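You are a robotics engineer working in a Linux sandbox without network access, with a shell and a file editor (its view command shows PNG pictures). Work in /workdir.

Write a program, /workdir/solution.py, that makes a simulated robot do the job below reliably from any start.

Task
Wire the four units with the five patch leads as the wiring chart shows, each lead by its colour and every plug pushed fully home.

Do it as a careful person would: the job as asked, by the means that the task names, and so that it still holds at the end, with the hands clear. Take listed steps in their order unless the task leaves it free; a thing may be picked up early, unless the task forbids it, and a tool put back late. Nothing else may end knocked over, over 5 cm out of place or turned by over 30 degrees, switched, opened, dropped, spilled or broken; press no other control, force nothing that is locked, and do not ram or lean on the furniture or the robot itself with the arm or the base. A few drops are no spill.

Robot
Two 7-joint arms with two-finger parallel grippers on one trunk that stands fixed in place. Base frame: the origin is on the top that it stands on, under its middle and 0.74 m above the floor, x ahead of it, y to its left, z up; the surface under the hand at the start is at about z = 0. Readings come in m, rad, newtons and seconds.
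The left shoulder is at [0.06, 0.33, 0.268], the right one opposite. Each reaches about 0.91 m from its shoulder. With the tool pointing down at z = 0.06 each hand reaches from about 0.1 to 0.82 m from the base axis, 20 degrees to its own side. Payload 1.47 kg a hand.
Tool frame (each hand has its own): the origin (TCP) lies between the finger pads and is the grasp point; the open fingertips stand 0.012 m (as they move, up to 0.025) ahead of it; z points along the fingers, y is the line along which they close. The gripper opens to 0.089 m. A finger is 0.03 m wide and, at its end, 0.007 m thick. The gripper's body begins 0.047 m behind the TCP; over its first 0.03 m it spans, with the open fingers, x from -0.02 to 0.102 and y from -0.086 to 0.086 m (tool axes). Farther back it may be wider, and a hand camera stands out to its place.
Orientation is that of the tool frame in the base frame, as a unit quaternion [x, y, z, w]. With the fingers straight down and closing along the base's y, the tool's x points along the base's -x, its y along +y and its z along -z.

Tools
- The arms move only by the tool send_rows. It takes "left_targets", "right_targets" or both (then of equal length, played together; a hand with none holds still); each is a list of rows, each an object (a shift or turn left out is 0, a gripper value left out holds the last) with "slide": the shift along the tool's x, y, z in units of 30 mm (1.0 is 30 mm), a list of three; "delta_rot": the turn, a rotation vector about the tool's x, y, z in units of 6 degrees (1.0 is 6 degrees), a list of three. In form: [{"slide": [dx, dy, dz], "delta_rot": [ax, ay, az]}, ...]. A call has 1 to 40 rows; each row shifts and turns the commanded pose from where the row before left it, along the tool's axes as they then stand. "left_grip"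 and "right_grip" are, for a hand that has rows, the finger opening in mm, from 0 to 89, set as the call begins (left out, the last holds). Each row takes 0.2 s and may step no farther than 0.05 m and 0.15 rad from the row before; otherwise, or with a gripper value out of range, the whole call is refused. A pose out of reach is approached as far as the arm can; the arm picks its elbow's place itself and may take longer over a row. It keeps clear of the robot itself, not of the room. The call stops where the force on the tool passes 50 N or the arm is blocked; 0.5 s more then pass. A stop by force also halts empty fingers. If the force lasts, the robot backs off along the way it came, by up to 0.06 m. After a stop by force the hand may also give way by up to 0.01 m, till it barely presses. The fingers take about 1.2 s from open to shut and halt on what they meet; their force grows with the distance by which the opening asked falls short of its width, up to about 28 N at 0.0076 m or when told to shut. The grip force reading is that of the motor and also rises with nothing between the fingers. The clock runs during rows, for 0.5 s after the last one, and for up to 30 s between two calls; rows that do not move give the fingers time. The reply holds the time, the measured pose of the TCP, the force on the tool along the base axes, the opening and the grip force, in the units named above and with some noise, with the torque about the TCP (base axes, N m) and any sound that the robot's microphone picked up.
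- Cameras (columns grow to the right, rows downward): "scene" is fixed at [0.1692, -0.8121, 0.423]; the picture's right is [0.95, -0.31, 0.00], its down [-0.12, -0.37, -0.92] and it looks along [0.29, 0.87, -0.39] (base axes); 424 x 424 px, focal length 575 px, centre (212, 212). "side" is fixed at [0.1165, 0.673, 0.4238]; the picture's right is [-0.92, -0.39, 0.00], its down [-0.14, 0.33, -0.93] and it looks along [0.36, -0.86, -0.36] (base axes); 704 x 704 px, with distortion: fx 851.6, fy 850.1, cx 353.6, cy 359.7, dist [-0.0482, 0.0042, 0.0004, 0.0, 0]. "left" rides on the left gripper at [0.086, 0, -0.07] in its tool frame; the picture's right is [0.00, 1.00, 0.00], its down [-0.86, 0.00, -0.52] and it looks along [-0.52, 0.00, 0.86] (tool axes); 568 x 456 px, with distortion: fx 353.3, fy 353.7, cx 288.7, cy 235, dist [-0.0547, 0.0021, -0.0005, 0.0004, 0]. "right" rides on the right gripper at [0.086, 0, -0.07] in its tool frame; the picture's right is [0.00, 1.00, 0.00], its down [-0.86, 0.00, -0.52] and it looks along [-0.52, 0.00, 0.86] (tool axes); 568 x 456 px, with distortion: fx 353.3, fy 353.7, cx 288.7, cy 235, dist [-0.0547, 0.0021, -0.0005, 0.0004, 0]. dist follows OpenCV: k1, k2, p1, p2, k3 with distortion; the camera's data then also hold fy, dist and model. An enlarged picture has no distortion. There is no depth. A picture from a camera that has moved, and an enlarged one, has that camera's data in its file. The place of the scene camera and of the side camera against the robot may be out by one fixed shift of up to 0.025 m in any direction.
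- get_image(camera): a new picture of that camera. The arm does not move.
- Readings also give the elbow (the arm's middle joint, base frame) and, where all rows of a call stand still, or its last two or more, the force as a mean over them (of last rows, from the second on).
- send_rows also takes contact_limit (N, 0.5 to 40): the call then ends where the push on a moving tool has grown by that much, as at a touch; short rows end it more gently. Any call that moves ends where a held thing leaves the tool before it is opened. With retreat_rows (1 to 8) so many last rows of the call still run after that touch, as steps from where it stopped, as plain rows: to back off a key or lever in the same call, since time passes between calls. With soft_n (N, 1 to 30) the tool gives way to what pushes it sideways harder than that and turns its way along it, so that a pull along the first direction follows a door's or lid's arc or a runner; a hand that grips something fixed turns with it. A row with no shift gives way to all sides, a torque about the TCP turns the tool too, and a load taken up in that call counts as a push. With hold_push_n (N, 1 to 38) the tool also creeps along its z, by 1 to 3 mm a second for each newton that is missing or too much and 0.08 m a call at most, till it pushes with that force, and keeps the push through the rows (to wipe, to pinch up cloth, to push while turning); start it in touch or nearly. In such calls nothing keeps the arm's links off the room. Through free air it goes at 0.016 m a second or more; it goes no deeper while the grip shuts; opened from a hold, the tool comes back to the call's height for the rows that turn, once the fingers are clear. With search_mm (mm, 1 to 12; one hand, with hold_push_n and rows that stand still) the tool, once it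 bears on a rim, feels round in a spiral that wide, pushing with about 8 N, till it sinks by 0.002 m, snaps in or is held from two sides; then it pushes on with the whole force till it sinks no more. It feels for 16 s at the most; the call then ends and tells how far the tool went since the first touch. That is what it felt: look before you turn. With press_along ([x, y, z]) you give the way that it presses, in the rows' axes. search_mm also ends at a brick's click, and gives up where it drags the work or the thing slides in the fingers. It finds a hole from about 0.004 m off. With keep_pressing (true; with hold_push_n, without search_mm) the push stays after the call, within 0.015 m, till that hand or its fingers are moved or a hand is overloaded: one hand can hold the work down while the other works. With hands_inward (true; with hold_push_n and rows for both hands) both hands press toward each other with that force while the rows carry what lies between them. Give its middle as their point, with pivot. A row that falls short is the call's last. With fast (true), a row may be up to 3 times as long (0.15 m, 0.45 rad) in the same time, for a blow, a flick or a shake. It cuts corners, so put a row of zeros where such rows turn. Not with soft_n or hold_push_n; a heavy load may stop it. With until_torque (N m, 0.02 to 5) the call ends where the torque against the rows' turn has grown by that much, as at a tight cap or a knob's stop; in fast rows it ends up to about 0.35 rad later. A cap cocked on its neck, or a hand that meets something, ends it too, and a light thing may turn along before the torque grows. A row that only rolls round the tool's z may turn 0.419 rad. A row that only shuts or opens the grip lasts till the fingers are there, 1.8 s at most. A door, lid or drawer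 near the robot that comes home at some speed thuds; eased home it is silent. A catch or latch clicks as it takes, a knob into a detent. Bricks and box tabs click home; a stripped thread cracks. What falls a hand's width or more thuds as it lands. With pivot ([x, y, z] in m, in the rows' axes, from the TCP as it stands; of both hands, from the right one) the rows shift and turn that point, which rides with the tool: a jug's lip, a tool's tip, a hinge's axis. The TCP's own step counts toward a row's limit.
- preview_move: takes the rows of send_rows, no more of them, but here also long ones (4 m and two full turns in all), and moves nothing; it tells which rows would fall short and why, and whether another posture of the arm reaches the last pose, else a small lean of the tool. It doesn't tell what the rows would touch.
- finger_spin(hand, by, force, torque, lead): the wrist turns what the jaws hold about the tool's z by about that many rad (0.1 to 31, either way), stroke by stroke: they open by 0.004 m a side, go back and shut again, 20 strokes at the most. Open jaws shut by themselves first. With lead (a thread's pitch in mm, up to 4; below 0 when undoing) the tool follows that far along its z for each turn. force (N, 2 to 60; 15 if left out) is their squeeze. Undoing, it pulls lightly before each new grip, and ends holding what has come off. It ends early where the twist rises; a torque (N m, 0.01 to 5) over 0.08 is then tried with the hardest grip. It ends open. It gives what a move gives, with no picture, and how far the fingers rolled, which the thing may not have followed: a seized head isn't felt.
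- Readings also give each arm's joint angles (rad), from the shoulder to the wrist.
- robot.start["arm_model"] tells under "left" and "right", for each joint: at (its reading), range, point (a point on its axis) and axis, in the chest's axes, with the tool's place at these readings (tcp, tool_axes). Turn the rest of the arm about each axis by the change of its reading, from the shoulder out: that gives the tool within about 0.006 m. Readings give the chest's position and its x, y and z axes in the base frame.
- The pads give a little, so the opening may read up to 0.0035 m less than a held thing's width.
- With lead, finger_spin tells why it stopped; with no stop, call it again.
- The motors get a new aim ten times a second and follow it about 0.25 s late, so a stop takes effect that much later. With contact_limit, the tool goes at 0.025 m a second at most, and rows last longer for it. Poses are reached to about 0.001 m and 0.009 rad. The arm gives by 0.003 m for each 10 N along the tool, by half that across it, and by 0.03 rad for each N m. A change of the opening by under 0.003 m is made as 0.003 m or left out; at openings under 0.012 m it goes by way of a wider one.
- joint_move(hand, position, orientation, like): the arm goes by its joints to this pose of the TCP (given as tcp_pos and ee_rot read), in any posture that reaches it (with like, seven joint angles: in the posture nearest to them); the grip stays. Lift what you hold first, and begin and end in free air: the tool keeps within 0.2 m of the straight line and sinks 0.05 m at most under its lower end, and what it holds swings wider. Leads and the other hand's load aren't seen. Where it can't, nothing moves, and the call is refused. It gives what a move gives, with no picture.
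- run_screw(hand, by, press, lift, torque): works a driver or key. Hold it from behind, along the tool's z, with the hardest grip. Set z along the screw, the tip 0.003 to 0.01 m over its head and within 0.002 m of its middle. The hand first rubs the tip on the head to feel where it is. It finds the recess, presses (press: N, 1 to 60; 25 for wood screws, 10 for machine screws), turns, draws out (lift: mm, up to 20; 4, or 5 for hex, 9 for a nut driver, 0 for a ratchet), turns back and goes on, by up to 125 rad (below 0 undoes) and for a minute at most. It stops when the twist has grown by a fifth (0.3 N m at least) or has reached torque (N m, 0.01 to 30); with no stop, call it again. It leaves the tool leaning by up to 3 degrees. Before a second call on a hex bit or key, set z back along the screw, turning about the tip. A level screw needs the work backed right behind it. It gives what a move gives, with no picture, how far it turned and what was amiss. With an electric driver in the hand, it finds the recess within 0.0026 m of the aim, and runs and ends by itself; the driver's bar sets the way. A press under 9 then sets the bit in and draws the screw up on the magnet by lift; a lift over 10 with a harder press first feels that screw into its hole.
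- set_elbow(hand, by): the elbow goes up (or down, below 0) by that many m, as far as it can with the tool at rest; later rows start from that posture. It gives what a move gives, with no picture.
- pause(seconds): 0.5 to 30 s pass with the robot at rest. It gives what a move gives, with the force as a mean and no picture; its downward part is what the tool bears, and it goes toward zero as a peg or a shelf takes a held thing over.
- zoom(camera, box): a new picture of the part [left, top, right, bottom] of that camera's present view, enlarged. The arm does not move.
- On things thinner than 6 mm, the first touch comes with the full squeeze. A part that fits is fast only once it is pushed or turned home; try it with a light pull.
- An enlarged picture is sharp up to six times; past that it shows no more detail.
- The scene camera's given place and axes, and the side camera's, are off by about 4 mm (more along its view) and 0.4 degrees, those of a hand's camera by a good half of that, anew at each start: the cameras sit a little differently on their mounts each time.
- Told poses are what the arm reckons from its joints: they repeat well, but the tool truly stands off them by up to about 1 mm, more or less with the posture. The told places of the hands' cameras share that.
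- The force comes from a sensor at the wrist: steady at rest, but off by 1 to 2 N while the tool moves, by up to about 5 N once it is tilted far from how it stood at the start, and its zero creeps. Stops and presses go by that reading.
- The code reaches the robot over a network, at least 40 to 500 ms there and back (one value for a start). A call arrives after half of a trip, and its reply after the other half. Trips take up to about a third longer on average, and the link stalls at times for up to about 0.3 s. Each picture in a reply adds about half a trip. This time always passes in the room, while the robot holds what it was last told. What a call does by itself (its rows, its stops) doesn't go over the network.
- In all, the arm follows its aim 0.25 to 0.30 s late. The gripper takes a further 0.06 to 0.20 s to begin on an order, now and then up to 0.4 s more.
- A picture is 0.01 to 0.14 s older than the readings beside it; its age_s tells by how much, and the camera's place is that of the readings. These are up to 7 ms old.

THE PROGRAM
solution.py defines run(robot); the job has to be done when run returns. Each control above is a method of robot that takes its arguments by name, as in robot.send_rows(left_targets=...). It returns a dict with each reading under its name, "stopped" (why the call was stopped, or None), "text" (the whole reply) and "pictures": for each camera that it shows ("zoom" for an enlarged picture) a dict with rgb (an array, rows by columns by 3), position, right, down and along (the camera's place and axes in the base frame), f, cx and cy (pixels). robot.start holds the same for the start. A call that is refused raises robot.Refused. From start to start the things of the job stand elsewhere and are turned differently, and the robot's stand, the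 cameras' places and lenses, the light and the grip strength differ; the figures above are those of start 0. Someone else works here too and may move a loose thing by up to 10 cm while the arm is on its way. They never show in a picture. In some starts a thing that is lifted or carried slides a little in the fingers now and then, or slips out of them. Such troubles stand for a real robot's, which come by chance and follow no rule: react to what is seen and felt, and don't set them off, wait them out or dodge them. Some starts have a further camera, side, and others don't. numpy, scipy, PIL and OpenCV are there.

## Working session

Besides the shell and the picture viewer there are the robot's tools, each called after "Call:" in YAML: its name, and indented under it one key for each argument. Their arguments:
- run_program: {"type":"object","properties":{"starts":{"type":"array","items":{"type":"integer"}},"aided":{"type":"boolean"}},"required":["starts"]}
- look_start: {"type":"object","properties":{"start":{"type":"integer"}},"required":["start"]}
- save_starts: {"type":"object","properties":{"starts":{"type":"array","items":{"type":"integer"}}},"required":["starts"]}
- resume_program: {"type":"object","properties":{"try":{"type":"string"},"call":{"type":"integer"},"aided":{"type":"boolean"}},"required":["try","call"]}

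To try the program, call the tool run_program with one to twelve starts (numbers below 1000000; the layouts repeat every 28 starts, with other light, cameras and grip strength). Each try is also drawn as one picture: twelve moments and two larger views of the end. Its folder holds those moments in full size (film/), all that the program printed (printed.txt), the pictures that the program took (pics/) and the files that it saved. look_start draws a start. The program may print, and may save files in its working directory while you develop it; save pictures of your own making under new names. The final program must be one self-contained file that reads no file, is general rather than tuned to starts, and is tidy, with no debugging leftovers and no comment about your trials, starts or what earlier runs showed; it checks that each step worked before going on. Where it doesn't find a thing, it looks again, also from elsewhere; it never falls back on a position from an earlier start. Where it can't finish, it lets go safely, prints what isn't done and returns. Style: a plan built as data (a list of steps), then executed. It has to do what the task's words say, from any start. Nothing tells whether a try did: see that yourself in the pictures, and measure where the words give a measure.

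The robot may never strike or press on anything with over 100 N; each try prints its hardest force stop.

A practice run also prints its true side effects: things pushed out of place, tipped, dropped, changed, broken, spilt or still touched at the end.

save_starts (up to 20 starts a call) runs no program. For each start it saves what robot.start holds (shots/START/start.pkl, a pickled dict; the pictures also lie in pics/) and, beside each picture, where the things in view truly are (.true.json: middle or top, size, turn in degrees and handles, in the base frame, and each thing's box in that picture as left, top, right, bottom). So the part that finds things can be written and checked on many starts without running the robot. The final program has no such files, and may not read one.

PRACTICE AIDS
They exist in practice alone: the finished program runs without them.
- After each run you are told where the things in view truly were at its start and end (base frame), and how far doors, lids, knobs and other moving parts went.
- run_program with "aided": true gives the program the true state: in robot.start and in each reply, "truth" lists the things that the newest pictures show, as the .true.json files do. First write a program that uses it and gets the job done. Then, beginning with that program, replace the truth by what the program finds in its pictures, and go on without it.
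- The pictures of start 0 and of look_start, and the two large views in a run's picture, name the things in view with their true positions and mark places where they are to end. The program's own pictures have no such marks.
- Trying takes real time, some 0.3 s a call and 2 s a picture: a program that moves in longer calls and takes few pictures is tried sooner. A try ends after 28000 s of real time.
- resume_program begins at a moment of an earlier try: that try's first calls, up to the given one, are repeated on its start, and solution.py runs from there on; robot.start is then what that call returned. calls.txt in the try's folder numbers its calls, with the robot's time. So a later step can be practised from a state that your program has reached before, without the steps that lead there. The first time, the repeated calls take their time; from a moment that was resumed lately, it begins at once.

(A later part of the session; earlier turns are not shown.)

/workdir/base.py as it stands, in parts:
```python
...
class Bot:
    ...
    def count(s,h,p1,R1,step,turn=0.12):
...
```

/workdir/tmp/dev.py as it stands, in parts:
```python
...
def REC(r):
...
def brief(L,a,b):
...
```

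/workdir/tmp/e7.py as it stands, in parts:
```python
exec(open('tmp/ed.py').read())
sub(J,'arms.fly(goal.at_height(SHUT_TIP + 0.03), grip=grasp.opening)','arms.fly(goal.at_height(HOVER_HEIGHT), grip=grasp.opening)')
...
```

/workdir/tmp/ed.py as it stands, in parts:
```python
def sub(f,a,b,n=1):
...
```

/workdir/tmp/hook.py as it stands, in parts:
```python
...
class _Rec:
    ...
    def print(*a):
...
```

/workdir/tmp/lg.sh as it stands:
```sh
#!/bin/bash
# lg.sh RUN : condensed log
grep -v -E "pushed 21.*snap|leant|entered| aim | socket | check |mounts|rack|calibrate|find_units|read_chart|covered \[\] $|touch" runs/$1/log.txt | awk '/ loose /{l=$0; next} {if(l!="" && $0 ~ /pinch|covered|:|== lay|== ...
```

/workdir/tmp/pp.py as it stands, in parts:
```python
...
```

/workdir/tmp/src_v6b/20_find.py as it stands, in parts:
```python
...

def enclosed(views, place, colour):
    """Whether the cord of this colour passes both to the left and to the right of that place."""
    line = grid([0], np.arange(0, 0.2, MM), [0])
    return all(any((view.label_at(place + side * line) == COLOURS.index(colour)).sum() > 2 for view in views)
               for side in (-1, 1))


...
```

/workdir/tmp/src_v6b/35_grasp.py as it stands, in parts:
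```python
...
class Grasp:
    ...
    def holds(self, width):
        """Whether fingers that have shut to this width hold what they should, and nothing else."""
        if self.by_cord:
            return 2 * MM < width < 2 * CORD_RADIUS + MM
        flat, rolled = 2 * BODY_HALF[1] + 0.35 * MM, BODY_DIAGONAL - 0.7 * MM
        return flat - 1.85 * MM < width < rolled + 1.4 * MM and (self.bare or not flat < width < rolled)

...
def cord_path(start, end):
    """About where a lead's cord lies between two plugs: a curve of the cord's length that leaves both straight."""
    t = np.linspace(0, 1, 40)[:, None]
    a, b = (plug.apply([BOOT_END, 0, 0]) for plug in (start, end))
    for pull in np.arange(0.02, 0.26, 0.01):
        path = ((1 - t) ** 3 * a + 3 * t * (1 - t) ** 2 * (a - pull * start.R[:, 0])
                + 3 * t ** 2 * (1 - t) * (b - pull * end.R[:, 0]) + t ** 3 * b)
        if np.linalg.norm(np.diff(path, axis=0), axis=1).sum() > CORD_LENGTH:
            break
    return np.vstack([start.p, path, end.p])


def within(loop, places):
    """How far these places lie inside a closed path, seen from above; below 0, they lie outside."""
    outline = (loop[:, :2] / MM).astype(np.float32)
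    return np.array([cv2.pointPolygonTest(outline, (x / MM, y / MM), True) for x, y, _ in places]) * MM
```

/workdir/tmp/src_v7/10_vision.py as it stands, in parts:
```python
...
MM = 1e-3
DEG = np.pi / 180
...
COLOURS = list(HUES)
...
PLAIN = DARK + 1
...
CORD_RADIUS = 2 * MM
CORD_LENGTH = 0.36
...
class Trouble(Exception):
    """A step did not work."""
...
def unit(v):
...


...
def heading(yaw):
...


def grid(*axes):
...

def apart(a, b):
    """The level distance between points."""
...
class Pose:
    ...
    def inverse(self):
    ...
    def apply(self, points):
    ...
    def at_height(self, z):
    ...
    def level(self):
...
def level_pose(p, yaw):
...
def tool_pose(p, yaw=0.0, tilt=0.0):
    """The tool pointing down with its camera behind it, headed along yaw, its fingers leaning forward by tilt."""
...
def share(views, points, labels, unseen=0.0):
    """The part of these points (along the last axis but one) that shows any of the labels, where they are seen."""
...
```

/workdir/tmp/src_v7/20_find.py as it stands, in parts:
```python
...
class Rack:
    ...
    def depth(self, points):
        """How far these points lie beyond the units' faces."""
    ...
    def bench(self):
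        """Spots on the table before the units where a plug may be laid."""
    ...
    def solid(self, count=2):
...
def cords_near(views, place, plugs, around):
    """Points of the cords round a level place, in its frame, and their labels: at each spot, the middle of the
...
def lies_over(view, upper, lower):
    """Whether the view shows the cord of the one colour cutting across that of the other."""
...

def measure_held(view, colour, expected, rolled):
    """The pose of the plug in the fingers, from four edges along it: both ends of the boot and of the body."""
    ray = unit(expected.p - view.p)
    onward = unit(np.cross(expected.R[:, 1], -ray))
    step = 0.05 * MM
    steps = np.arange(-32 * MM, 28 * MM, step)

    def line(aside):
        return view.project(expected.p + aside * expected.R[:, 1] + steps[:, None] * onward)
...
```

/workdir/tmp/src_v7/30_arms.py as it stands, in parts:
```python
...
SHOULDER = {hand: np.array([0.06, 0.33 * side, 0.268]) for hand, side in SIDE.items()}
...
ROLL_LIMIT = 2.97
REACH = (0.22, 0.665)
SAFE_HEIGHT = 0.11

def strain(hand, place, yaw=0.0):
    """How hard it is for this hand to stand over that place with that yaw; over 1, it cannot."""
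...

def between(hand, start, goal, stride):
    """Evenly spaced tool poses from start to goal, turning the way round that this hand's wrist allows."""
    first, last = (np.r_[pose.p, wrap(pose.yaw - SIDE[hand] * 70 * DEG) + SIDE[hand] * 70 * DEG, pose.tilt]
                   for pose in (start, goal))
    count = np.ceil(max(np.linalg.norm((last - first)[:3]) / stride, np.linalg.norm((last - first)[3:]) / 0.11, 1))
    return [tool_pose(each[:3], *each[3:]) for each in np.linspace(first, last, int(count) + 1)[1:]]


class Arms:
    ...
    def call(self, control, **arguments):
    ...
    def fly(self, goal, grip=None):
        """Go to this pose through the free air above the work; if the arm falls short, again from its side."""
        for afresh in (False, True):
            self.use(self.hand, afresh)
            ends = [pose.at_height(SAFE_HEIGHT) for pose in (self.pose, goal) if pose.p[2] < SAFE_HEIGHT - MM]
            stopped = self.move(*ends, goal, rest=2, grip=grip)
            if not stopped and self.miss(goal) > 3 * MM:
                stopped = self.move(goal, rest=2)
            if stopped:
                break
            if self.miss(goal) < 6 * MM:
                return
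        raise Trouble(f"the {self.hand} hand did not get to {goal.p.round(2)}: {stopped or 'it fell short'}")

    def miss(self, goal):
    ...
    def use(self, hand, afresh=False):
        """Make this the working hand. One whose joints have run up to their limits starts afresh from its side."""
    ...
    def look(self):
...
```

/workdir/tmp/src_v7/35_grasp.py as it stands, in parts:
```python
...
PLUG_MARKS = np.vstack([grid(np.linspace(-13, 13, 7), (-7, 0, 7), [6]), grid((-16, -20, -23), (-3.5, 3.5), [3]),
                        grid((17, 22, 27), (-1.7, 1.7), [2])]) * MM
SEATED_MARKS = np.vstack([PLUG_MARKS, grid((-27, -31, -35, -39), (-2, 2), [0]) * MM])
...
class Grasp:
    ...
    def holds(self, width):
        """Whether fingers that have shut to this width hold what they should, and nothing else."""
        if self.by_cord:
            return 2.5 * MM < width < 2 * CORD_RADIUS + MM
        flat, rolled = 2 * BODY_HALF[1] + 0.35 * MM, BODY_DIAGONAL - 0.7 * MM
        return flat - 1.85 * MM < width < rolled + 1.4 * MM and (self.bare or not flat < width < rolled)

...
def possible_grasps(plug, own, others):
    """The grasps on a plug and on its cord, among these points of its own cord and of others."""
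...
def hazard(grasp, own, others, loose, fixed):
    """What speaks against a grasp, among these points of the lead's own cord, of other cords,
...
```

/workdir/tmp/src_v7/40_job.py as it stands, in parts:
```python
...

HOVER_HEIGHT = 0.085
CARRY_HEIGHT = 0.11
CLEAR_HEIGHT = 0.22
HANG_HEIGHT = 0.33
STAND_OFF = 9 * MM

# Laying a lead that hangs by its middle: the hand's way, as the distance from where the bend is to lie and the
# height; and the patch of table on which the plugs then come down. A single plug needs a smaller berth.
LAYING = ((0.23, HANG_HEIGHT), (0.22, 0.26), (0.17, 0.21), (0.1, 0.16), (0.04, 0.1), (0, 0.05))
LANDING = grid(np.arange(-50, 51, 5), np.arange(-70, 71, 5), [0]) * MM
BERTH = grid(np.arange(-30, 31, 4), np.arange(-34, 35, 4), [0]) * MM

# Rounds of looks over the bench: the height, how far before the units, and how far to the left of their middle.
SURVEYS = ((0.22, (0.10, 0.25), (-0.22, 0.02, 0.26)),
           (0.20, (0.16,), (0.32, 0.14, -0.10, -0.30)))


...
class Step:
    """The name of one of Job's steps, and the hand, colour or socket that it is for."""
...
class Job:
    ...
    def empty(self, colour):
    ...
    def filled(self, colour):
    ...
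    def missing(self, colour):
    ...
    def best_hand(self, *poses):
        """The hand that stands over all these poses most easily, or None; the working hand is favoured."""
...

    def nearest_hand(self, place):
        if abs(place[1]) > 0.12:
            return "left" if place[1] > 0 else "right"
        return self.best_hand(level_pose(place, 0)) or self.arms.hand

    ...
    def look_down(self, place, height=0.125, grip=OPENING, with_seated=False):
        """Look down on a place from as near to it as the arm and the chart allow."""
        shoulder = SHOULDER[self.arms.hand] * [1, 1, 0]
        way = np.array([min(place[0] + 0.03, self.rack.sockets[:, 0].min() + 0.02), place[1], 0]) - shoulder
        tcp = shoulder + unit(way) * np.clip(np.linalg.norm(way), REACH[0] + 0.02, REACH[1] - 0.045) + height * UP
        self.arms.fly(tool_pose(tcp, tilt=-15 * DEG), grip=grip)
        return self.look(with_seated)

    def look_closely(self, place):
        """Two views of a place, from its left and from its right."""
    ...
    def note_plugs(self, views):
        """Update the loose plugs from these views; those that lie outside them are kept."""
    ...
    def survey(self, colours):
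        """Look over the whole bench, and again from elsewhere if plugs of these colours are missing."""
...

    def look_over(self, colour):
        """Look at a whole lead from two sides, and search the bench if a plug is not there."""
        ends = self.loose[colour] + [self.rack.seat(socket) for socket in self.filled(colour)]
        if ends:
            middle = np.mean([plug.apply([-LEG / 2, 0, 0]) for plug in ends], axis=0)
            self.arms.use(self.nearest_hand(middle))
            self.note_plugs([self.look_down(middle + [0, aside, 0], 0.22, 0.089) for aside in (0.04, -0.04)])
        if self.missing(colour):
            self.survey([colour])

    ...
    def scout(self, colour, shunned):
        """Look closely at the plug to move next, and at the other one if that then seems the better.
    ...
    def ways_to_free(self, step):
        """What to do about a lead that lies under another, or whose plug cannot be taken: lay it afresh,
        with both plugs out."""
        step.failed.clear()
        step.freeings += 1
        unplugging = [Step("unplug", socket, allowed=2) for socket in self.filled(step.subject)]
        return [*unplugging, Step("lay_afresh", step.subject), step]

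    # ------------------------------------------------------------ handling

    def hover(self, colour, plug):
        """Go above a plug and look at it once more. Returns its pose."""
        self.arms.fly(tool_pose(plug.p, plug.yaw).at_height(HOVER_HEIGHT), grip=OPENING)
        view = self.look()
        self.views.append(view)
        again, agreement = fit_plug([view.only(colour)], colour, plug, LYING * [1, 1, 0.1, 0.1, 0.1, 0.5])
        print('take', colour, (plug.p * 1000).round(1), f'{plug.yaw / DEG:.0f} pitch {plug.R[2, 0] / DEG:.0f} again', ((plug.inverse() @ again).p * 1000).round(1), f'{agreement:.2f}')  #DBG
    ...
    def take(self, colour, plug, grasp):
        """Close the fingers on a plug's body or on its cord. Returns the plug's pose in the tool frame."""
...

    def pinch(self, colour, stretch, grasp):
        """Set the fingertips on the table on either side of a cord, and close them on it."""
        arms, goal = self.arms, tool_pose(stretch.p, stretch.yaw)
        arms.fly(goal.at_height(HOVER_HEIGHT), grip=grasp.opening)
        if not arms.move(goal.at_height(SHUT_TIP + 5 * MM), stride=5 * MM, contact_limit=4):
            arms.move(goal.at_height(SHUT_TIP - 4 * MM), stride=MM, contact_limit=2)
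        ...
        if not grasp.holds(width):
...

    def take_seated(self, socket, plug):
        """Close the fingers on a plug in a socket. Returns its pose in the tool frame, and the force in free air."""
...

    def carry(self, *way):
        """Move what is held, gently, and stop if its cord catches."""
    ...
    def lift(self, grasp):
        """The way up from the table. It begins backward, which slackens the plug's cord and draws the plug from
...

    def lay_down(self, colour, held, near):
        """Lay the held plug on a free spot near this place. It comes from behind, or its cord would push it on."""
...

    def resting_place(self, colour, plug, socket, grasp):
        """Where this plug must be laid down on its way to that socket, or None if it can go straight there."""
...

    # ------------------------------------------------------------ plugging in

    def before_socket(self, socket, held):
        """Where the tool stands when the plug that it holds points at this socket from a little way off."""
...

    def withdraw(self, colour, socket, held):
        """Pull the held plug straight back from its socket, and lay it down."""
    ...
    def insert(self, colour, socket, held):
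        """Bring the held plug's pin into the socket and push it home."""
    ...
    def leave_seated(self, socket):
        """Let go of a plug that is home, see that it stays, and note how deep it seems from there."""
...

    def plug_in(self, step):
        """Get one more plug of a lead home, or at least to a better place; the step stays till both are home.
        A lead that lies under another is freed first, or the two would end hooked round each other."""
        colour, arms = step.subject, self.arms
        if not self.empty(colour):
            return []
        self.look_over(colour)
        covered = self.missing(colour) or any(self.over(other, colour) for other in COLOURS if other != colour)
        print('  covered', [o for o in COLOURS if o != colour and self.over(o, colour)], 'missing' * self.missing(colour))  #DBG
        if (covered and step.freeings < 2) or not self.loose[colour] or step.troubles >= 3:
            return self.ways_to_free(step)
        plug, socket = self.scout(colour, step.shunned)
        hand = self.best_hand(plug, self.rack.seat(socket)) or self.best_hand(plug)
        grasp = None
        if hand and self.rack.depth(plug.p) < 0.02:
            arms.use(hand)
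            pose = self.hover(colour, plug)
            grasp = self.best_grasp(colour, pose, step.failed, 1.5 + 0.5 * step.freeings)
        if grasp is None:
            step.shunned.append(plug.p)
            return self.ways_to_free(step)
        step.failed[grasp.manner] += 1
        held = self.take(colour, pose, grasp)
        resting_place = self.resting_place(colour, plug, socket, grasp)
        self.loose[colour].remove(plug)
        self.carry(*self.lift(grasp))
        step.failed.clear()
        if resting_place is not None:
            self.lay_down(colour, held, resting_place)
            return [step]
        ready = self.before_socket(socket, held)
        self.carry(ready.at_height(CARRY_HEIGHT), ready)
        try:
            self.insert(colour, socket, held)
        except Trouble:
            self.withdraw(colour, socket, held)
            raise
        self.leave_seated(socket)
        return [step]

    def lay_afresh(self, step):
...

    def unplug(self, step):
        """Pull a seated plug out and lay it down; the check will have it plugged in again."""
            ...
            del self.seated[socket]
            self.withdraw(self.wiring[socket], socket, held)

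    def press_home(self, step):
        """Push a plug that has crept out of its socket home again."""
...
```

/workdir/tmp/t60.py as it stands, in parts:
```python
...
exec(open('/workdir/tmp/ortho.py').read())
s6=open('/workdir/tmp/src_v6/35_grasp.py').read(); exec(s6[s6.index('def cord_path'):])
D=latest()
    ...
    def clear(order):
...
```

```bash
cd /workdir && cat >> tmp/ed.py <<'EOF'
def cut(f,a,b,new=''):
    s=open(f).read(); assert s.count(a)==1,(f,a,s.count(a)); i=s.index(a); j=s.index(b,i) if b else len(s); open(f,'w').write(s[:i]+new+s[j:])
EOF
cat > tmp/e8.py <<'EOF'
exec(open('tmp/ed.py').read())
import shutil
shutil.copy('tmp/src_v6/10_vision.py',V); shutil.copy('tmp/src_v6/20_find.py',F); shutil.copy('tmp/src_v6/35_grasp.py',G)
shutil.copy('tmp/src_v7/40_job.py',J); shutil.copy('tmp/src_v7/30_arms.py',A); shutil.copy('tmp/src_v7/90_main.py',M)
cut(F,'def enclosed(','def measure_held(')
cut(G,'\n\ndef within(',None)
sub(G,'return 2 * MM < width < 2 * CORD_RADIUS + MM','return 2.5 * MM < width < 2 * CORD_RADIUS + MM')
sub(G,'np.linspace(0, 1, 40)[:, None]','np.linspace(0, 1, 80)[:, None]')
sub(A,'REACH = (0.22, 0.665)\n','REACH = (0.235, 0.665)\n')
sub(A,'''def between(hand''','''def within_reach(hand, place, near, far):
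    """The nearest point at this place's height whose level distance from the hand's shoulder lies in that range."""
    way = (place - SHOULDER[hand]) * [1, 1, 0]
    return place - way + unit(way) * np.clip(np.linalg.norm(way), near, far)


def between(hand''')

cut(J,'HOVER_HEIGHT = 0.085','# Rounds of looks','''HOVER_HEIGHT = 0.085
CARRY_HEIGHT = 0.11
CLEAR_HEIGHT = 0.22
STAND_OFF = 9 * MM

# A lead that is lifted by one plug hangs free at this height, which the hand has within this range of its shoulder.
HANG_HEIGHT = 0.48
HANG_REACH = (0.27, 0.5)

# The hand's way while the hanging plug comes down on a spot: how far ahead of the spot, and how high.
LANDING = ((0.04, HANG_HEIGHT), (0.04, 0.42), (-0.03, 0.33), (-0.03, 0.25))

# The patch of table round a spot that should be bare for a plug to be laid there.
BERTH = grid(np.arange(-36, 37, 4), np.arange(-34, 35, 4), [0]) * MM

''')
cut(J,'''        shoulder = SHOULDER[self.arms.hand] * [1, 1, 0]''','        self.arms.fly(tool_pose(tcp','''        above = np.array([min(place[0] + 0.03, self.rack.sockets[:, 0].min() + 0.02), place[1], height])
        tcp = within_reach(self.arms.hand, above, REACH[0] + 0.015, REACH[1] - 0.045)
''')
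sub(J,'''    def nearest_hand(self, place):''','''    def hand_for(self, colour, plug):
        """The hand that takes this plug, if possible one that reaches its lead's sockets as well; or None."""
        seats = [self.rack.seat(socket) for socket in self.empty(colour)]
        hands = (self.best_hand(plug, *some) for some in (seats, seats[:1], seats[1:], []))
        return next(filter(None, hands), None)

    def nearest_hand(self, place):''')
cut(J,'    def look_over(self','    # ------------------------------------------------------------ handling','''    def scout(self, step):
        """Look closely at the plug to move next, and at the other one if that then seems the better.
        Returns the plug, or None."""
        colour, places, views, searched = step.subject, [], [], False
        while len(places) < 4:
            if self.missing(colour) and (step.shunned or not self.loose[colour]) and not searched:
                self.survey([colour])
                places, views, searched = [], [], True
            if not self.loose[colour]:
                return None
            plug = min(self.loose[colour], key=partial(self.drawback, step))
            if any(apart(plug.p, place) < 0.045 for place in places):
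                return plug
            self.arms.use(self.hand_for(colour, plug) or self.nearest_hand(plug.p))
            places.append(plug.p)
            views += self.look_closely(plug.p)
            self.note_plugs(views)
        return None

    # ------------------------------------------------------------ choosing

    def lead_order(self):
        """The order that leaves each lead a plug clear of the loops before it, and little else lying over it."""
        loops = {colour: cord_path(*map(self.rack.seat, self.sockets(colour))) for colour in COLOURS}
        rooms, crossed, over = {}, {}, {}
        for colour, other in itertools.permutations(COLOURS, 2):
            plugs = self.loose[colour] or [self.rack.seat(self.sockets(colour)[0])]
            rooms[colour, other] = [apart(loops[other], plug.p).min() for plug in plugs]
            crossed[colour, other] = apart(loops[other][:, None], cord_path(plugs[0], plugs[-1])).min() < 8 * MM
            over[colour, other] = any(lies_over(view, colour, other) for view in self.views)

        def cost(order):
            total = sum(0.3 * crossed[later, first] + 0.4 * over[later, first]
                        for first, later in itertools.combinations(order, 2))
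            for index, colour in enumerate(order[1:], 1):
                room = np.min([rooms[colour, other] for other in order[:index]], axis=0).max()
                total += max(0, 1 - room / 0.055) ** 2 * 4
            return total

        order = min(itertools.permutations(COLOURS), key=cost)
        print('order', ' '.join(order), f'{cost(order):.1f}', 'over', [a[0] + b[0] for a, b in over if over[a, b]], 'crossed', [b[0] + a[0] for a, b in itertools.combinations(order, 2) if crossed[b, a]])  #DBG
        return order

    def best_grasp(self, step, plug, hand):
        """The grasp on this plug with the least hazard, shunning manners that have failed; and that hazard.
        A grasp in which the plug cannot go home is the worse, and more so with a cord across the way back."""
        colour, place = step.subject, plug.level()
        plugs = [(name, each) for name, known in self.loose.items() for each in known]
        cords, labels = cords_near(self.views, place, plugs)
        own, others = cords[labels == COLOURS.index(colour)], cords[labels != COLOURS.index(colour)]
        units = self.rack.solid(200)
        solids = ([each.apply(PLUG_MARKS) for _, each in plugs if apart(each.p, plug.p) > 8 * MM],
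                  [self.rack.seat(socket).apply(SEATED_MARKS) for socket in self.seated] + [units[units[:, 2] > 0]])
        loose, fixed = (place.inverse().apply(np.vstack([np.empty((0, 3)), *points])) for points in solids)
        fixed = fixed[apart(fixed, 0) < 0.14]
        costs = {}
        for grasp in possible_grasps(plug, own, others):
            if not grasp.by_cord or strain(hand, plug.apply([-grasp.setback, 0, 0]), plug.yaw) <= 1:
                costs[grasp] = (hazard(grasp, own, others, loose, fixed) + 0.7 * step.failed[grasp.manner]
                                + 0.2 * grasp.barred + (not grasp.whole) * (0.7 + 0.4 * grasp.barred))
        return min(costs.items(), key=lambda entry: entry[1])

    def drawback(self, step, plug):
        """What speaks against taking this plug next, rather than its twin."""
        hand = self.hand_for(step.subject, plug)
        if hand is None or self.rack.depth(plug.p) > 0.02:
            return np.inf
        shunned = sum(apart(plug.p, place) < 0.015 for place in step.shunned)
        return self.best_grasp(step, plug, hand)[1] + shunned + 0.1 * strain(hand, plug.p, plug.yaw)

    def clutter(self, colour, view, spots):
        """What speaks against putting a plug of this colour on each of these spots:
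        other things that the view shows there, and having put one there before."""
        taken = [label for label in range(PLAIN) if label != COLOURS.index(colour)]
        again = sum(apart(spots, place) < 0.025 for place in self.laid[colour])
        return share([view], spots[:, None] + BERTH, taken, unseen=0.1) + 0.1 * again

    def best_landing(self, colour, view):
        """The socket for the held plug, and the spot for the one that hangs below it:
        on the bare table, not far from its own socket and on that side, so that the cord does not twist."""
        hand, spots = self.arms.hand, self.rack.bench()
        radii = apart(spots, SHOULDER[hand])
        spots = spots[(self.rack.depth(spots) < -0.11) & (radii > HANG_REACH[0] + 0.02) & (radii < HANG_REACH[1])]
        clutter = 8 * self.clutter(colour, view, spots)
        options = []
        for first, second in itertools.permutations(self.sockets(colour)):
            ours, theirs = self.rack.seat(first), self.rack.seat(second)
            aside = (spots[:, 1] - ours.p[1]) * np.sign(theirs.p[1] - ours.p[1])
            cost = (clutter + 2 * apart(spots, theirs.p) + 8 * np.maximum(0, 0.07 - aside)
                    + 8 * np.maximum(0, apart(spots, ours.p) - 0.25) + 3 * (strain(hand, ours.p) > 1))
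            options.append((cost.min(), first, spots[cost.argmin()]))
        cost, socket, spot = min(options, key=lambda option: option[0])
        print('  landing', socket, (spot * 1000).round(), f'{cost:.2f} clutter {8 * self.clutter(colour, view, spot[None])[0]:.2f}')  #DBG
        return socket, level_pose(spot, 0)

    def best_spot(self, colour, view, near, held):
        """Where to lay the held plug: on the bare table near this place, and off the lead's other leg."""
        spots = [spot for spot in self.rack.bench() if strain(self.arms.hand, spot + [held.p[0], 0, 0]) <= 1]
        spots = np.array(sorted(spots, key=partial(apart, near))[:120])
        cost = 3 * self.clutter(colour, view, spots) + 4 * apart(spots, near)
        for other, known in self.loose.items():
            for plug in known:
                cost += apart(spots, plug.p) < 0.045
                if other == colour:
                    leg = plug.apply(grid(np.arange(-0.14, 0, 0.01), [0], [0]))
                    cost += 0.3 * (apart(spots[:, None], leg).min(1) < 0.025) + (apart(spots, plug.p) > CORD_LENGTH)
        return level_pose(spots[cost.argmin()], 0)

    def ways_to_free(self, step, plug):
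        """What to do before another, bolder try at a plug that is not found or cannot be taken: pull out its twin,
        so as to lift the lead by that; or, as a last resort, the seated plug that stands over it."""
        step.failed.clear()
        step.freeings += 1
        step.shunned += [plug.p] if plug else []
        sockets = self.filled(step.subject)
        if plug and not sockets and step.freeings > 3:
            sockets = [socket for socket in self.seated
                       if apart(self.rack.seat(socket).apply(SEATED_MARKS), plug.p).min() < 0.023]
        return [Step("unplug", socket, allowed=2) for socket in sockets[:1]] + [step]

''')
cut(J,'    def pinch(self','    def take_seated(')
sub(J,'''        if stopped:
            raise Trouble(f"the fingers meet something at the {colour} plug")
''','''        if stopped or arms.miss(down) > 4 * MM:
            raise Trouble(f"the fingers do not get to the {colour} plug: {stopped or 'the arm fell short'}")
''')
sub(J,'''    def lay_down(self, colour, held, near):''','''    def draw_free(self, colour):
        """Lift a loose lead by the held plug till it hangs free of all others, and let its other plug come down
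        on top of them; else two leads could end hooked round each other. Returns the socket for the held plug."""
        arms = self.arms
        self.loose[colour].clear()
        top = within_reach(arms.hand, arms.pose.at_height(HANG_HEIGHT).p, *HANG_REACH)
        self.carry(tool_pose(top))
        arms.call('get_image', camera='scene')  #DBG
        middle = self.rack.sockets[self.sockets(colour)].mean(0) * [1, 1, 0] + [-0.12, 0, HANG_HEIGHT]
        self.carry(tool_pose(within_reach(arms.hand, middle, *HANG_REACH), tilt=-10 * DEG))
        socket, spot = self.best_landing(colour, self.look())
        for ahead, height in LANDING:  #DBG
            self.carry(tool_pose(spot.p + [ahead, 0, 0]).at_height(height)); arms.call('get_image', camera='scene')  #DBG
        self.loose[colour].append(spot)
        self.laid[colour].append(spot.p)
        return socket

    def lay_down(self, colour, held, near):''')
cut(J,'    def resting_place(self','    # ------------------------------------------------------------ plugging in','''    def resting_place(self, seat):
        """Where a plug is laid down on its way to that seat, so that the hand which is to plug it in can take it."""
        y = seat.p[1] if strain(self.arms.hand, seat.p, seat.yaw) <= 1 else np.clip(seat.p[1], -0.08, 0.08)
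        return np.array([seat.p[0] - 0.2, y, 0])

''')
cut(J,'    def plug_in(self','    def unplug(self','''    def plug_in(self, step):
        """Get one more plug of a lead home, or at least to a better place; the step stays till both are home."""
        colour, arms = step.subject, self.arms
        if not self.empty(colour):
            return []
        plug = self.scout(step)
        if plug is None or self.drawback(step, plug) == np.inf or step.troubles >= 3:
            return self.ways_to_free(step, plug)
        arms.use(self.hand_for(colour, plug))
        pose = self.hover(colour, plug)
        grasp, risk = self.best_grasp(step, pose, arms.hand)
        print('  grasp', [round(x * 1000, 1) for x in (grasp.setback, grasp.opening, grasp.tip)], 'entry', [round(x * 1000) for x in map(float, grasp.entry)], 'sweep' * grasp.sweep + 'barred' * int(grasp.barred) + ' notbare' * int(not grasp.bare) + f' cord {grasp.aside * 1000:.0f}' * int(grasp.by_cord), f'{risk:.2f}')  #DBG
        if risk > 1.5 + 0.5 * step.freeings:
            return self.ways_to_free(step, plug)
        step.failed[grasp.manner] += 1
        step.shunned.append(plug.p)
        held = self.take(colour, pose, grasp)
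        self.loose[colour].remove(plug)
        self.carry(*self.lift(grasp))
        step.failed.clear()
        step.shunned.clear()
        if grasp.by_cord:
            self.lay_down(colour, held, plug.p - grasp.setback * (not grasp.barred) * heading(plug.yaw))
            return [step]
        socket = self.empty(colour)[0] if self.filled(colour) else self.draw_free(colour)
        seat = self.rack.seat(socket)
        if not grasp.whole or strain(arms.hand, seat.p, seat.yaw) > 1:
            self.lay_down(colour, held, self.resting_place(seat))
            return [step]
        ready = self.before_socket(socket, held)
        self.carry(ready.at_height(CARRY_HEIGHT), ready)
        try:
            self.insert(colour, socket, held)
        except Trouble:
            self.withdraw(colour, socket, held)
            raise
        self.leave_seated(socket)
        return [step]

''')
sub(J,'''            self.withdraw(self.wiring[socket], socket, held)
''','''            self.withdraw(self.wiring[socket], socket, held)
            del self.arms.heard["pop"]
''')
EOF
python3 tmp/e8.py && cat src/90_main.py && sed -n 1,52p src/40_job.py && cat > tmp/extra.py <<'EOF'
_LIMIT = 2000
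EOF
./build.sh dev tmp/extra.py && python3 tmp/replay.py runs/026_start122 | tail -8
```

```text
# ---------------------------------------------------------------- the plan

MOST_STEPS = 100


def make_plan():
    return [Step("calibrate", "right", vital=True),
            Step("calibrate", "left", vital=True),
            Step("find_units", vital=True),
            Step("read_chart", vital=True),
            Step("find_leads", vital=True),
            Step("check", allowed=4)]


def execute(job, plan):
    """Work through the steps. One that fails is tried again; only a vital one that keeps failing ends the job.
    Where a plug is heard to come out, the seated ones are checked at once."""
    steps = deque(plan)
    done = 0
    while steps and done < MOST_STEPS:
        step = steps.popleft()
        if step.tries == step.allowed:
            if step.vital:
                return
            continue
        step.tries += 1
        done += 1
        print('==', step.action, step.subject if isinstance(step.subject, (str, int)) else '', step.tries, job.arms.reply['time_s'])  #DBG
        try:
            steps.extendleft(reversed(getattr(job, step.action)(step) or []))
            step.troubles = 0
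        except Trouble as trouble:
            step.troubles += 1
            print(f"{step.action}: {trouble}")
            job.let_go()
            steps.appendleft(step)
        if job.arms.heard.pop("pop", 0):
            steps.appendleft(Step("check", list(job.seated)))


def run(robot):
    job = Job(robot)
    execute(job, make_plan())
    execute(job, [Step("retire")])
    if not job.wiring:
        print("Not done: no lead is plugged in.")
    for socket, colour in enumerate(job.wiring):
        if socket not in job.seated:
            print(f"Not done: the {colour} plug in socket {socket + 1} from the left.")


# ---------------------------------------------------------------- the job

HOVER_HEIGHT = 0.085
CARRY_HEIGHT = 0.11
CLEAR_HEIGHT = 0.22
STAND_OFF = 9 * MM

# A lead that is lifted by one plug hangs free at this height, which the hand has within this range of its shoulder.
HANG_HEIGHT = 0.48
HANG_REACH = (0.27, 0.5)

# The hand's way while the hanging plug comes down on a spot: how far ahead of the spot, and how high.
LANDING = ((0.04, HANG_HEIGHT), (0.04, 0.42), (-0.03, 0.33), (-0.03, 0.25))

# The patch of table round a spot that should be bare for a plug to be laid there.
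BERTH = grid(np.arange(-36, 37, 4), np.arange(-34, 35, 4), [0]) * MM

# Rounds of looks over the bench: the height, how far before the units, and how far to the left of their middle.
SURVEYS = ((0.22, (0.10, 0.25), (-0.22, 0.02, 0.26)),
           (0.20, (0.16,), (0.32, 0.14, -0.10, -0.30)))


@dataclass
class Step:
    """The name of one of Job's steps, and the hand, colour or socket that it is for."""
    action: str
    subject: object = None
    allowed: int = 3
    vital: bool = False
    tries: int = 0
    troubles: int = 0
    freeings: int = 0
    failed: Counter = field(default_factory=Counter)
    shunned: list = field(default_factory=list)


def wire(colour):
    return Step("plug_in", colour, allowed=20)


class Job:
    """What is known of the bench, and the steps that work on it. A step returns the steps that it needs next.
    seated tells for each filled socket which hand saw its plug at home, and at what depth."""

    def __init__(self, robot):
        self.arms = Arms(robot)
        self.rack = None
        self.wiring = ()
        self.seated = {}
        self.loose = {colour: [] for colour in COLOURS}
1608 solution.py
runs/026_start122 30 579 | == find_leads  1 37.1
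```

Call:
run_program:
  starts: [85,86]

```text
start 85: the program ran to its end; ended at 792 s after 361 calls; force stops 0; side effects: none; picture: runs/028_start85/film.png
truly, at the start (base frame, m): orange patch lead middle [0.303, 0.065, 0.003]; orange patch plug middle [0.414, 0.109, 0.007], turned -85.0 degrees; orange patch plug middle [0.42, 0.043, 0.007], turned -84.0 degrees; green patch lead middle [0.306, -0.158, 0.004]; green patch plug middle [0.419, -0.122, 0.007], turned -89.0 degrees; green patch plug middle [0.42, -0.189, 0.007], turned -89.0 degrees; yellow patch lead middle [0.39, 0.222, 0.005]; yellow patch plug middle [0.476, 0.288, 0.007], turned -57.0 degrees; yellow patch plug middle [0.512, 0.233, 0.007], turned -57.0 degrees; blue patch lead middle [0.211, -0.178, 0.003]; blue patch plug middle [0.329, -0.165, 0.007], turned -100.0 degrees; blue patch plug middle [0.318, -0.23, 0.007], turned -100.0 degrees; red patch lead middle [0.226, 0.055, 0.004]; red patch plug middle [0.35, 0.048, 0.007], turned -105.0 degrees; red patch plug middle [0.319, -0.007, 0.007], turned -104.0 degrees; wiring chart middle [0.645, -0.016, 0.148], turned -92.0 degrees
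truly, at the end (base frame, m): orange patch lead middle [0.339, 0.146, 0.016]; orange patch plug middle [0.45, 0.178, 0.036], turned -90.0 degrees; orange patch plug middle [0.45, 0.108, 0.036], turned -90.0 degrees; green patch lead middle [0.351, 0.013, 0.017]; green patch plug middle [0.45, -0.044, 0.036], turned -90.0 degrees; green patch plug middle [0.45, 0.064, 0.036], turned -90.0 degrees; yellow patch lead middle [0.374, -0.09, 0.028]; yellow patch plug middle [0.45, -0.196, 0.036], turned -90.0 degrees; yellow patch plug middle [0.45, 0.02, 0.036], turned -90.0 degrees; blue patch lead middle [0.343, -0.165, 0.015]; blue patch plug middle [0.45, -0.088, 0.036], turned -90.0 degrees; blue patch plug middle [0.45, -0.24, 0.036], turned -90.0 degrees; red patch lead middle [0.343, -0.208, 0.016]; red patch plug middle [0.45, -0.132, 0.036], turned -90.0 degrees; red patch plug middle [0.45, -0.284, 0.036], turned -90.0 degrees; brass thumb nut middle [0.297, 0.379, 0.009], turned -90.0 degrees
[359] == retire  1 785.0
[361] real 951 cpu 26 pictures 106

start 86: the program ran to its end; ended at 995 s after 452 calls; force stops 0; side effects: none; picture: runs/028_start86/film.png
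truly, at the start (base frame, m): orange patch lead middle [0.27, 0.086, 0.003]; orange patch plug middle [0.388, 0.104, 0.007], turned -97.0 degrees; orange patch plug middle [0.379, 0.038, 0.007], turned -97.0 degrees; green patch lead middle [0.257, -0.233, 0.003]; green patch plug middle [0.347, -0.154, 0.007], turned -66.0 degrees; green patch plug middle [0.374, -0.214, 0.007], turned -67.0 degrees; yellow patch lead middle [0.376, 0.305, 0.003]; yellow patch plug middle [0.498, 0.302, 0.007], turned -113.0 degrees; yellow patch plug middle [0.472, 0.242, 0.007], turned -113.0 degrees; blue patch lead middle [0.292, -0.288, 0.005]; blue patch plug middle [0.41, -0.293, 0.007], turned -108.0 degrees; blue patch plug middle [0.391, -0.356, 0.007], turned -108.0 degrees; red patch lead middle [0.319, -0.164, 0.004]; red patch plug middle [0.419, -0.099, 0.007], turned -73.0 degrees; red patch plug middle [0.437, -0.162, 0.007], turned -73.0 degrees; wiring chart middle [0.644, -0.024, 0.148], turned -88.0 degrees
truly, at the end (base frame, m): orange patch lead middle [0.339, 0.146, 0.016]; orange patch plug middle [0.45, 0.178, 0.036], turned -90.0 degrees; orange patch plug middle [0.45, 0.108, 0.036], turned -90.0 degrees; green patch lead middle [0.352, 0.012, 0.017]; green patch plug middle [0.45, -0.044, 0.036], turned -90.0 degrees; green patch plug middle [0.45, 0.064, 0.036], turned -90.0 degrees; yellow patch lead middle [0.351, -0.093, 0.018]; yellow patch plug middle [0.45, 0.02, 0.036], turned -90.0 degrees; yellow patch plug middle [0.451, -0.196, 0.036], turned -90.0 degrees; blue patch lead middle [0.35, -0.17, 0.03]; blue patch plug middle [0.45, -0.24, 0.036], turned 50.0 degrees; blue patch plug middle [0.45, -0.088, 0.036], turned -90.0 degrees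; red patch lead middle [0.35, -0.201, 0.029]; red patch plug middle [0.45, -0.284, 0.036], turned -90.0 degrees; red patch plug middle [0.45, -0.132, 0.036], turned 47.0 degrees; brass thumb nut middle [0.297, 0.379, 0.009], turned -90.0 degrees
[450] == retire  1 986.3
[452] real 1180 cpu 34 pictures 143
```

```bash
cd /workdir && tmp/lg.sh 028_start85 150 | grep -v loose; tmp/lg.sh 028_start86 150| grep -v loose
```

```text
[26] == find_leads  1 40.6
[39] order blue red orange green yellow 1.3 over ['ro', 'gb'] crossed ['gb', 'gr', 'yo']
[39] == plug_in blue 1 57.1
[46] take blue [ 314.3 -229.     6.9] -10 pitch 1 again [-0. -0. -0.] 1.00
[46]   grasp [6.0, 22.0, 1.5] entry [0, 0]  0.00
[48]   shut 14.0 [ 0.1  0.1 -0.1]
[53]   landing 8 [340. -84.   7.] 0.21 clutter 0.00
[75] == plug_in blue 2 146.5
[82] take blue [318.8 -64.9   6.5] 62 pitch 1 again [ 0.6 -0.3 -0. ] 1.00
[82]   grasp [6.0, 22.0, 1.5] entry [0, 0]  0.00
[84]   shut 14.0 [0. 0. 0.]
[99] == plug_in blue 3 193.2
[99] == plug_in red 1 193.2
[106] take red [315.4  -6.3   6.2] -14 pitch 1 again [ 0.2 -0.2 -0. ] 1.00
[106]   grasp [6.0, 22.0, 1.5] entry [0, 0]  0.00
[108]   shut 14.0 [-0.1  0.1  0. ]
[113]   landing 9 [340. -54.   7.] 0.29 clutter 0.00
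[134] == plug_in red 2 294.1
[140] take red [319.9 -43.7   6.1] 72 pitch 1 again [ 0.4  0.3 -0. ] 0.98
[140]   grasp [6.0, 22.0, 1.5] entry [0, 0]  0.00
[142]   shut 14.0 [ 0.2 -0.3  0.1]
[156] == plug_in red 3 337.1
[156] == plug_in orange 1 337.1
[165] take orange [411.2 108.6   6.1] 5 pitch 1 again [0.6 0.5 0. ] 1.00
[165]   grasp [6.0, 22.0, 1.5] entry [0, 0]  0.00
[167]   shut 14.0 [ 0.  -0.1  0. ]
[172]   landing 0 [340. 106.   7.] 0.21 clutter 0.00
[192] == plug_in orange 2 424.6
[198] take orange [337.8  65.2   6.8] -48 pitch 0 again [-0.3 -0.1  0. ] 1.00
[198]   grasp [6.0, 22.0, 1.5] entry [0, 0]  0.00
[200]   shut 14.0 [0.  0.1 0. ]
[213] == plug_in orange 3 464.6
[213] == plug_in green 1 464.6
[219] take green [ 418.7 -190.3    6.2] 14 pitch -1 again [ 1.3  0.4 -0. ] 1.00
[219]   grasp [6.0, 22.0, 1.5] entry [0, 0]  0.00
[221]   shut 14.0 [ 0.  -0.1  0. ]
[226]   landing 2 [340. -44.   7.] 0.21 clutter 0.00
[239]   searched 10.6 [-3.4  0.5  1.1] [-1.1  0.3 -0.1] stopped in row 3 (left hand): it sank and bears again, or is held from two sides; the commande
[250] == plug_in green 2 553.7
[258] take green [360.7 -27.8   6.4] -84 pitch -0 again [ 0.1 -0.9 -0. ] 0.92
[258]   grasp [6.0, 22.0, 1.5] entry [0, 0]  0.00
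[260]   shut 14.0 [0.1 0.1 0. ]
[275] == plug_in green 3 603.6
[275] == plug_in yellow 1 603.6
[282] take yellow [473.  286.3   6.3] 33 pitch 0 again [0.7 0.2 0. ] 1.00
[282]   grasp [6.0, 22.0, 1.5] entry [0, 0]  0.00
[284]   shut 14.0 [0.1 0.1 0. ]
[289]   landing 7 [340. -54.   7.] 0.26 clutter 0.00
[302]   searched 9.8 [-4.2  0.   1. ] [-0.6  0.4  0.1] stopped in row 3 (left hand): it sank and bears again, or is held from two sides; the commanded
[303]   pushed 21 left 3.3 [-0.8  0.5  0. ] None stopped in row 10 
[304]   pushed 26 left -1.2 [ 0.  -0.4 -1.6] snap stopped in row 13 
[315] == plug_in yellow 2 712.4
[321] take yellow [316.7 -68.3   7.2] 117 pitch 0 again [ 0.6 -0.5  0. ] 1.00
[321]   grasp [6.0, 22.0, 1.5] entry [0, 0]  0.00
[323]   shut 14.0 [0.  0.2 0. ]
[336] == plug_in yellow 3 755.4
[359] == retire  1 785.0
[361] real 951 cpu 26 pictures 106
[26] == find_leads  1 41.6
[39] order red orange green yellow blue 1.4 over ['rg', 'yr', 'bg'] crossed ['gr', 'br']
[39] == plug_in red 1 59.4
[46] take red [416.5 -99.7   6. ] 17 pitch 1 again [ 0.4  0.2 -0. ] 1.00
[46]   grasp [6.0, 22.0, 1.5] entry [0, 0]  0.00
[48]   shut 13.9 [ 0.   0.  -0.1]
[53]   landing 9 [ 340. -104.    7.] 0.22 clutter 0.00
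[66]   searched 10.5 [-3.5  0.2  1.1] [-1.  -0.4  0.1] stopped in row 3 (right hand): it sank and bears again, or is held from two sides; the commande
[67]   pushed 21 left 3.3 [-1.5 -0.3 -0.4] None stopped in row 7 (
[68]   pushed 26 left -1.5 [-1.4 -0.4 -0.5] snap stopped in row 12 
[76] == plug_in red 2 160.8
[82] take red [ 327.  -136.     7.4] 64 pitch 2 again [ 0.   0.6 -0. ] 0.96
[82]   grasp [6.0, 22.0, 1.5] entry [34, 0]  0.70
[84]   shut 13.9 [ 0.  -0.1 -0.1]
[98] == plug_in red 3 207.6
[98] == plug_in orange 1 207.6
[105] take orange [384.3 104.3   6. ] -8 pitch 1 again [ 0.6 -0.2  0. ] 1.00
[105]   grasp [6.0, 22.0, 1.5] entry [0, 0]  0.00
[107]   shut 13.9 [-0.1  0.  -0.1]
[112]   landing 0 [340. 106.   7.] 0.21 clutter 0.00
[132] == plug_in orange 2 292.9
[138] take orange [334.6  65.3   6.1] -50 pitch 1 again [ 0.2 -0.1  0. ] 1.00
[138]   grasp [6.0, 22.0, 1.5] entry [0, 0]  0.00
[140]   shut 13.9 [0.  0.  0.1]
[153] == plug_in orange 3 334.8
[153] == plug_in green 1 334.8
[163] take green [ 370.7 -216.2    5.1] 23 pitch -1 again [ 1.1  0.4 -0. ] 0.98
[163]   grasp [6.0, 22.0, 1.5] entry [0, 0] barred 0.20
[165]   shut 13.9 [ 0.  -0.1  0.2]
[170]   landing 2 [340. -44.   7.] 0.21 clutter 0.00
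[191] == plug_in green 2 427.2
[202] take green [380.3 -21.4   5.5] -72 pitch 1 again [ 0.8 -0.8 -0. ] 0.92
[202]   grasp [6.0, 22.0, 1.5] entry [0, 0]  0.00
[204]   shut 13.9 [0. 0. 0.]
[219] == plug_in green 3 480.1
[219] == plug_in yellow 1 480.1
[226] take yellow [468.9 242.6   6.3] -23 pitch 1 again [0.5 0.  0. ] 1.00
[226]   grasp [14.0, 22.0, 1.5] entry [0, 0]  0.06
[228]   shut 13.9 [ 0.   0.1 -0.1]
[233]   landing 7 [340. -64.   7.] 0.27 clutter 0.00
[256] == plug_in yellow 2 582.1
[262] take yellow [324.8 -37.3   6.1] 60 pitch 1 again [0.3 0.2 0. ] 1.00
[262]   grasp [6.0, 22.0, 1.5] entry [0, 0]  0.00
[264]   shut 13.9 [0.  0.  0.1]
[278] == plug_in yellow 3 626.6
[278] == plug_in blue 1 626.6
[285] take blue [ 388.7 -355.7    6.3] -10 pitch 4 again [ 0.  -0.2 -0. ] 1.00
[285]   grasp [6.0, 22.0, 1.5] entry [0, 0]  0.00
[287]   shut 13.9 [0.  0.  0.1]
[292]   landing 8 [ 340. -104.    7.] 0.31 clutter 0.09
[313] == plug_in blue 2 720.5
[343] == unplug 8 1 758.9
[346]   shut 13.9 [-0.1  0.2  0. ]
[352] == plug_in blue 3 786.9
[362] take blue [ 320.1 -253.6    8. ] -5 pitch -8 again [ 0.1 -0.1 -0. ] 1.00
[362]   grasp [6.0, 22.0, 5.0] entry [0, 0]  0.03
[364]   shut 13.9 [-0.1  0.2  0.2]
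[369]   landing 5 [ 340. -194.    7.] 0.35 clutter 0.12
[382]   searched 9.2 [-4.8  0.5  1.9] [-1.   0.  -0.4] stopped in row 3 (right hand): it sank and bears again, or is held from two sides; the commande
[383]   pushed 21 left 4.3 [-1.   0.  -0.4] None stopped in row 9 (
[384]   pushed 26 left 3.8 [-1.3 -0.7 -0.1] None stopped in row 10 
[385]   pushed 31 left -2.8 [-1.1 -0.6 -0.1] snap stopped in row 15 
[392] == plug_in blue 4 883.0
[402] take blue [ 295.1 -178.8    9.8] -70 pitch 12 again [ 0.5 -0.7 -0. ] 1.00
[402]   grasp [6.0, 22.0, 5.0] entry [0, 0]  notbare 0.03
[404]   shut 14.5 [-0.1  0.   0.2]
[405] plug_in: the fingers shut to 14.5 mm at the blue plug
[406] == plug_in blue 5 911.6
[412] take blue [ 298.9 -179.2    9.4] -82 pitch 9 again [ 0.8 -1.2 -0. ] 1.00
[412]   grasp [6.0, 22.0, 1.5] entry [0, 0] sweep notbare 0.33
[416]   shut 13.9 [0.  0.1 0. ]
[429] == plug_in blue 6 960.3
[450] == retire  1 986.3
[452] real 1180 cpu 34 pictures 143
```

View /workdir/runs/028_start86/film.png

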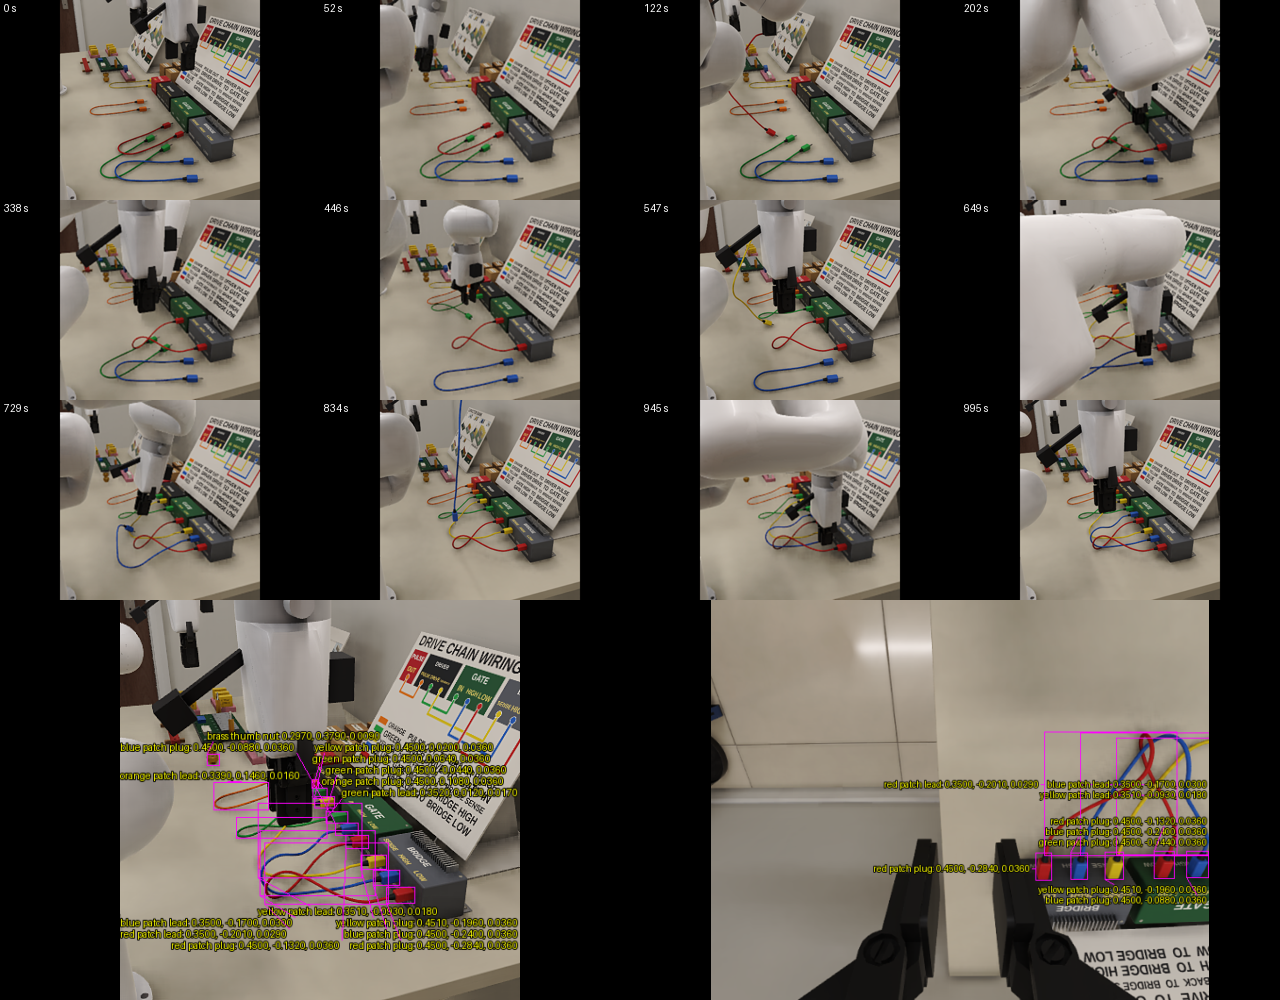

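```bash
cd /workdir && python3 tmp/pp.py 5 320 028_86:51,55,57,59,61,168,172,174,176,178,290,294,296,298,300 && python3 - <<'EOF'
exec(open('/workdir/tmp/dev.py').read())
L=REC('028_start86'); brief(L,49,66)
EOF
```

```text
49 84.3 {'right_targets': 10, 'contact_limit': 5} [ 391.2 -107.1  109.2] yaw 16.8 tilt 0.2 F [0.1, 0.1, -0.2] w 13.9  
50 100.2 {'right_targets': 21, 'contact_limit': 5} [ 391.8 -106.2  480.3] yaw 0.1 tilt -0.1 F [0.1, -0.1, -0.3] w 13.9  
51 get_image {'camera': 'scene'}
52 106.1 {'right_targets': 8, 'contact_limit': 5} [ 340.  -208.2  479.1] yaw -0.0 tilt -9.9 F [0.2, -0.2, -0.2] w 13.9  
53 get_image {'camera': 'right'}
54 112.0 {'right_targets': 8, 'contact_limit': 5} [ 380.2 -103.2  480.1] yaw 0.1 tilt 0.3 F [0.0, -0.1, -0.1] w 13.9  
55 get_image {'camera': 'scene'}
56 115.7 {'right_targets': 6, 'contact_limit': 5} [ 380.3 -105.   420.1] yaw 0.1 tilt -0.3 F [0.1, 0.1, -0.2] w 13.9  
57 get_image {'camera': 'scene'}
58 121.6 {'right_targets': 8, 'contact_limit': 5} [ 309.8 -103.4  329.6] yaw 0.1 tilt -0.3 F [0.1, 0.0, -0.2] w 13.9  
59 get_image {'camera': 'scene'}
60 126.1 {'right_targets': 6, 'contact_limit': 5} [ 310.4 -103.9  249.9] yaw -0.3 tilt 0.3 F [0.1, 0.2, -0.2] w 13.9  
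61 get_image {'camera': 'scene'}
62 139.7 {'right_targets': 18, 'contact_limit': 5} [ 418.3 -284.3   56.8] yaw 0.1 tilt 0.1 F [0.1, 0.0, -0.1] w 13.9  
63 zoom {'camera': 'right', 'box': [189, 230, 389, 430]}
64 141.3 {'right_targets': 3, 'contact_limit': 5} [ 425.  -282.9   56.3] yaw 0.2 tilt -4.0 F [0.1, 0.0, 0.0] w 13.9  
65 143.6 {'right_targets': 7, 'contact_limit': 7} [ 431.2 -283.8   56.6] yaw 0.2 tilt -4.0 F [-0.1, 0.4, 0.3] w 13.9  stopped in row 7 (right hand): the force on the tool changed by as muc
66 146.6 {'right_targets': 3, 'hold_push_n': 12, 'search_mm': 5, 'press_along': [-0.9975450950241427, -0.002453622051209605, -0.06998402054829098]} [ 439.4 -283.2   57.7] yaw -0.1 tilt -6.0 F [-0.9, -0.4, 0.1] w 13.9  stopped in row 3 (right hand): it sank and bears again, or is held fro
```

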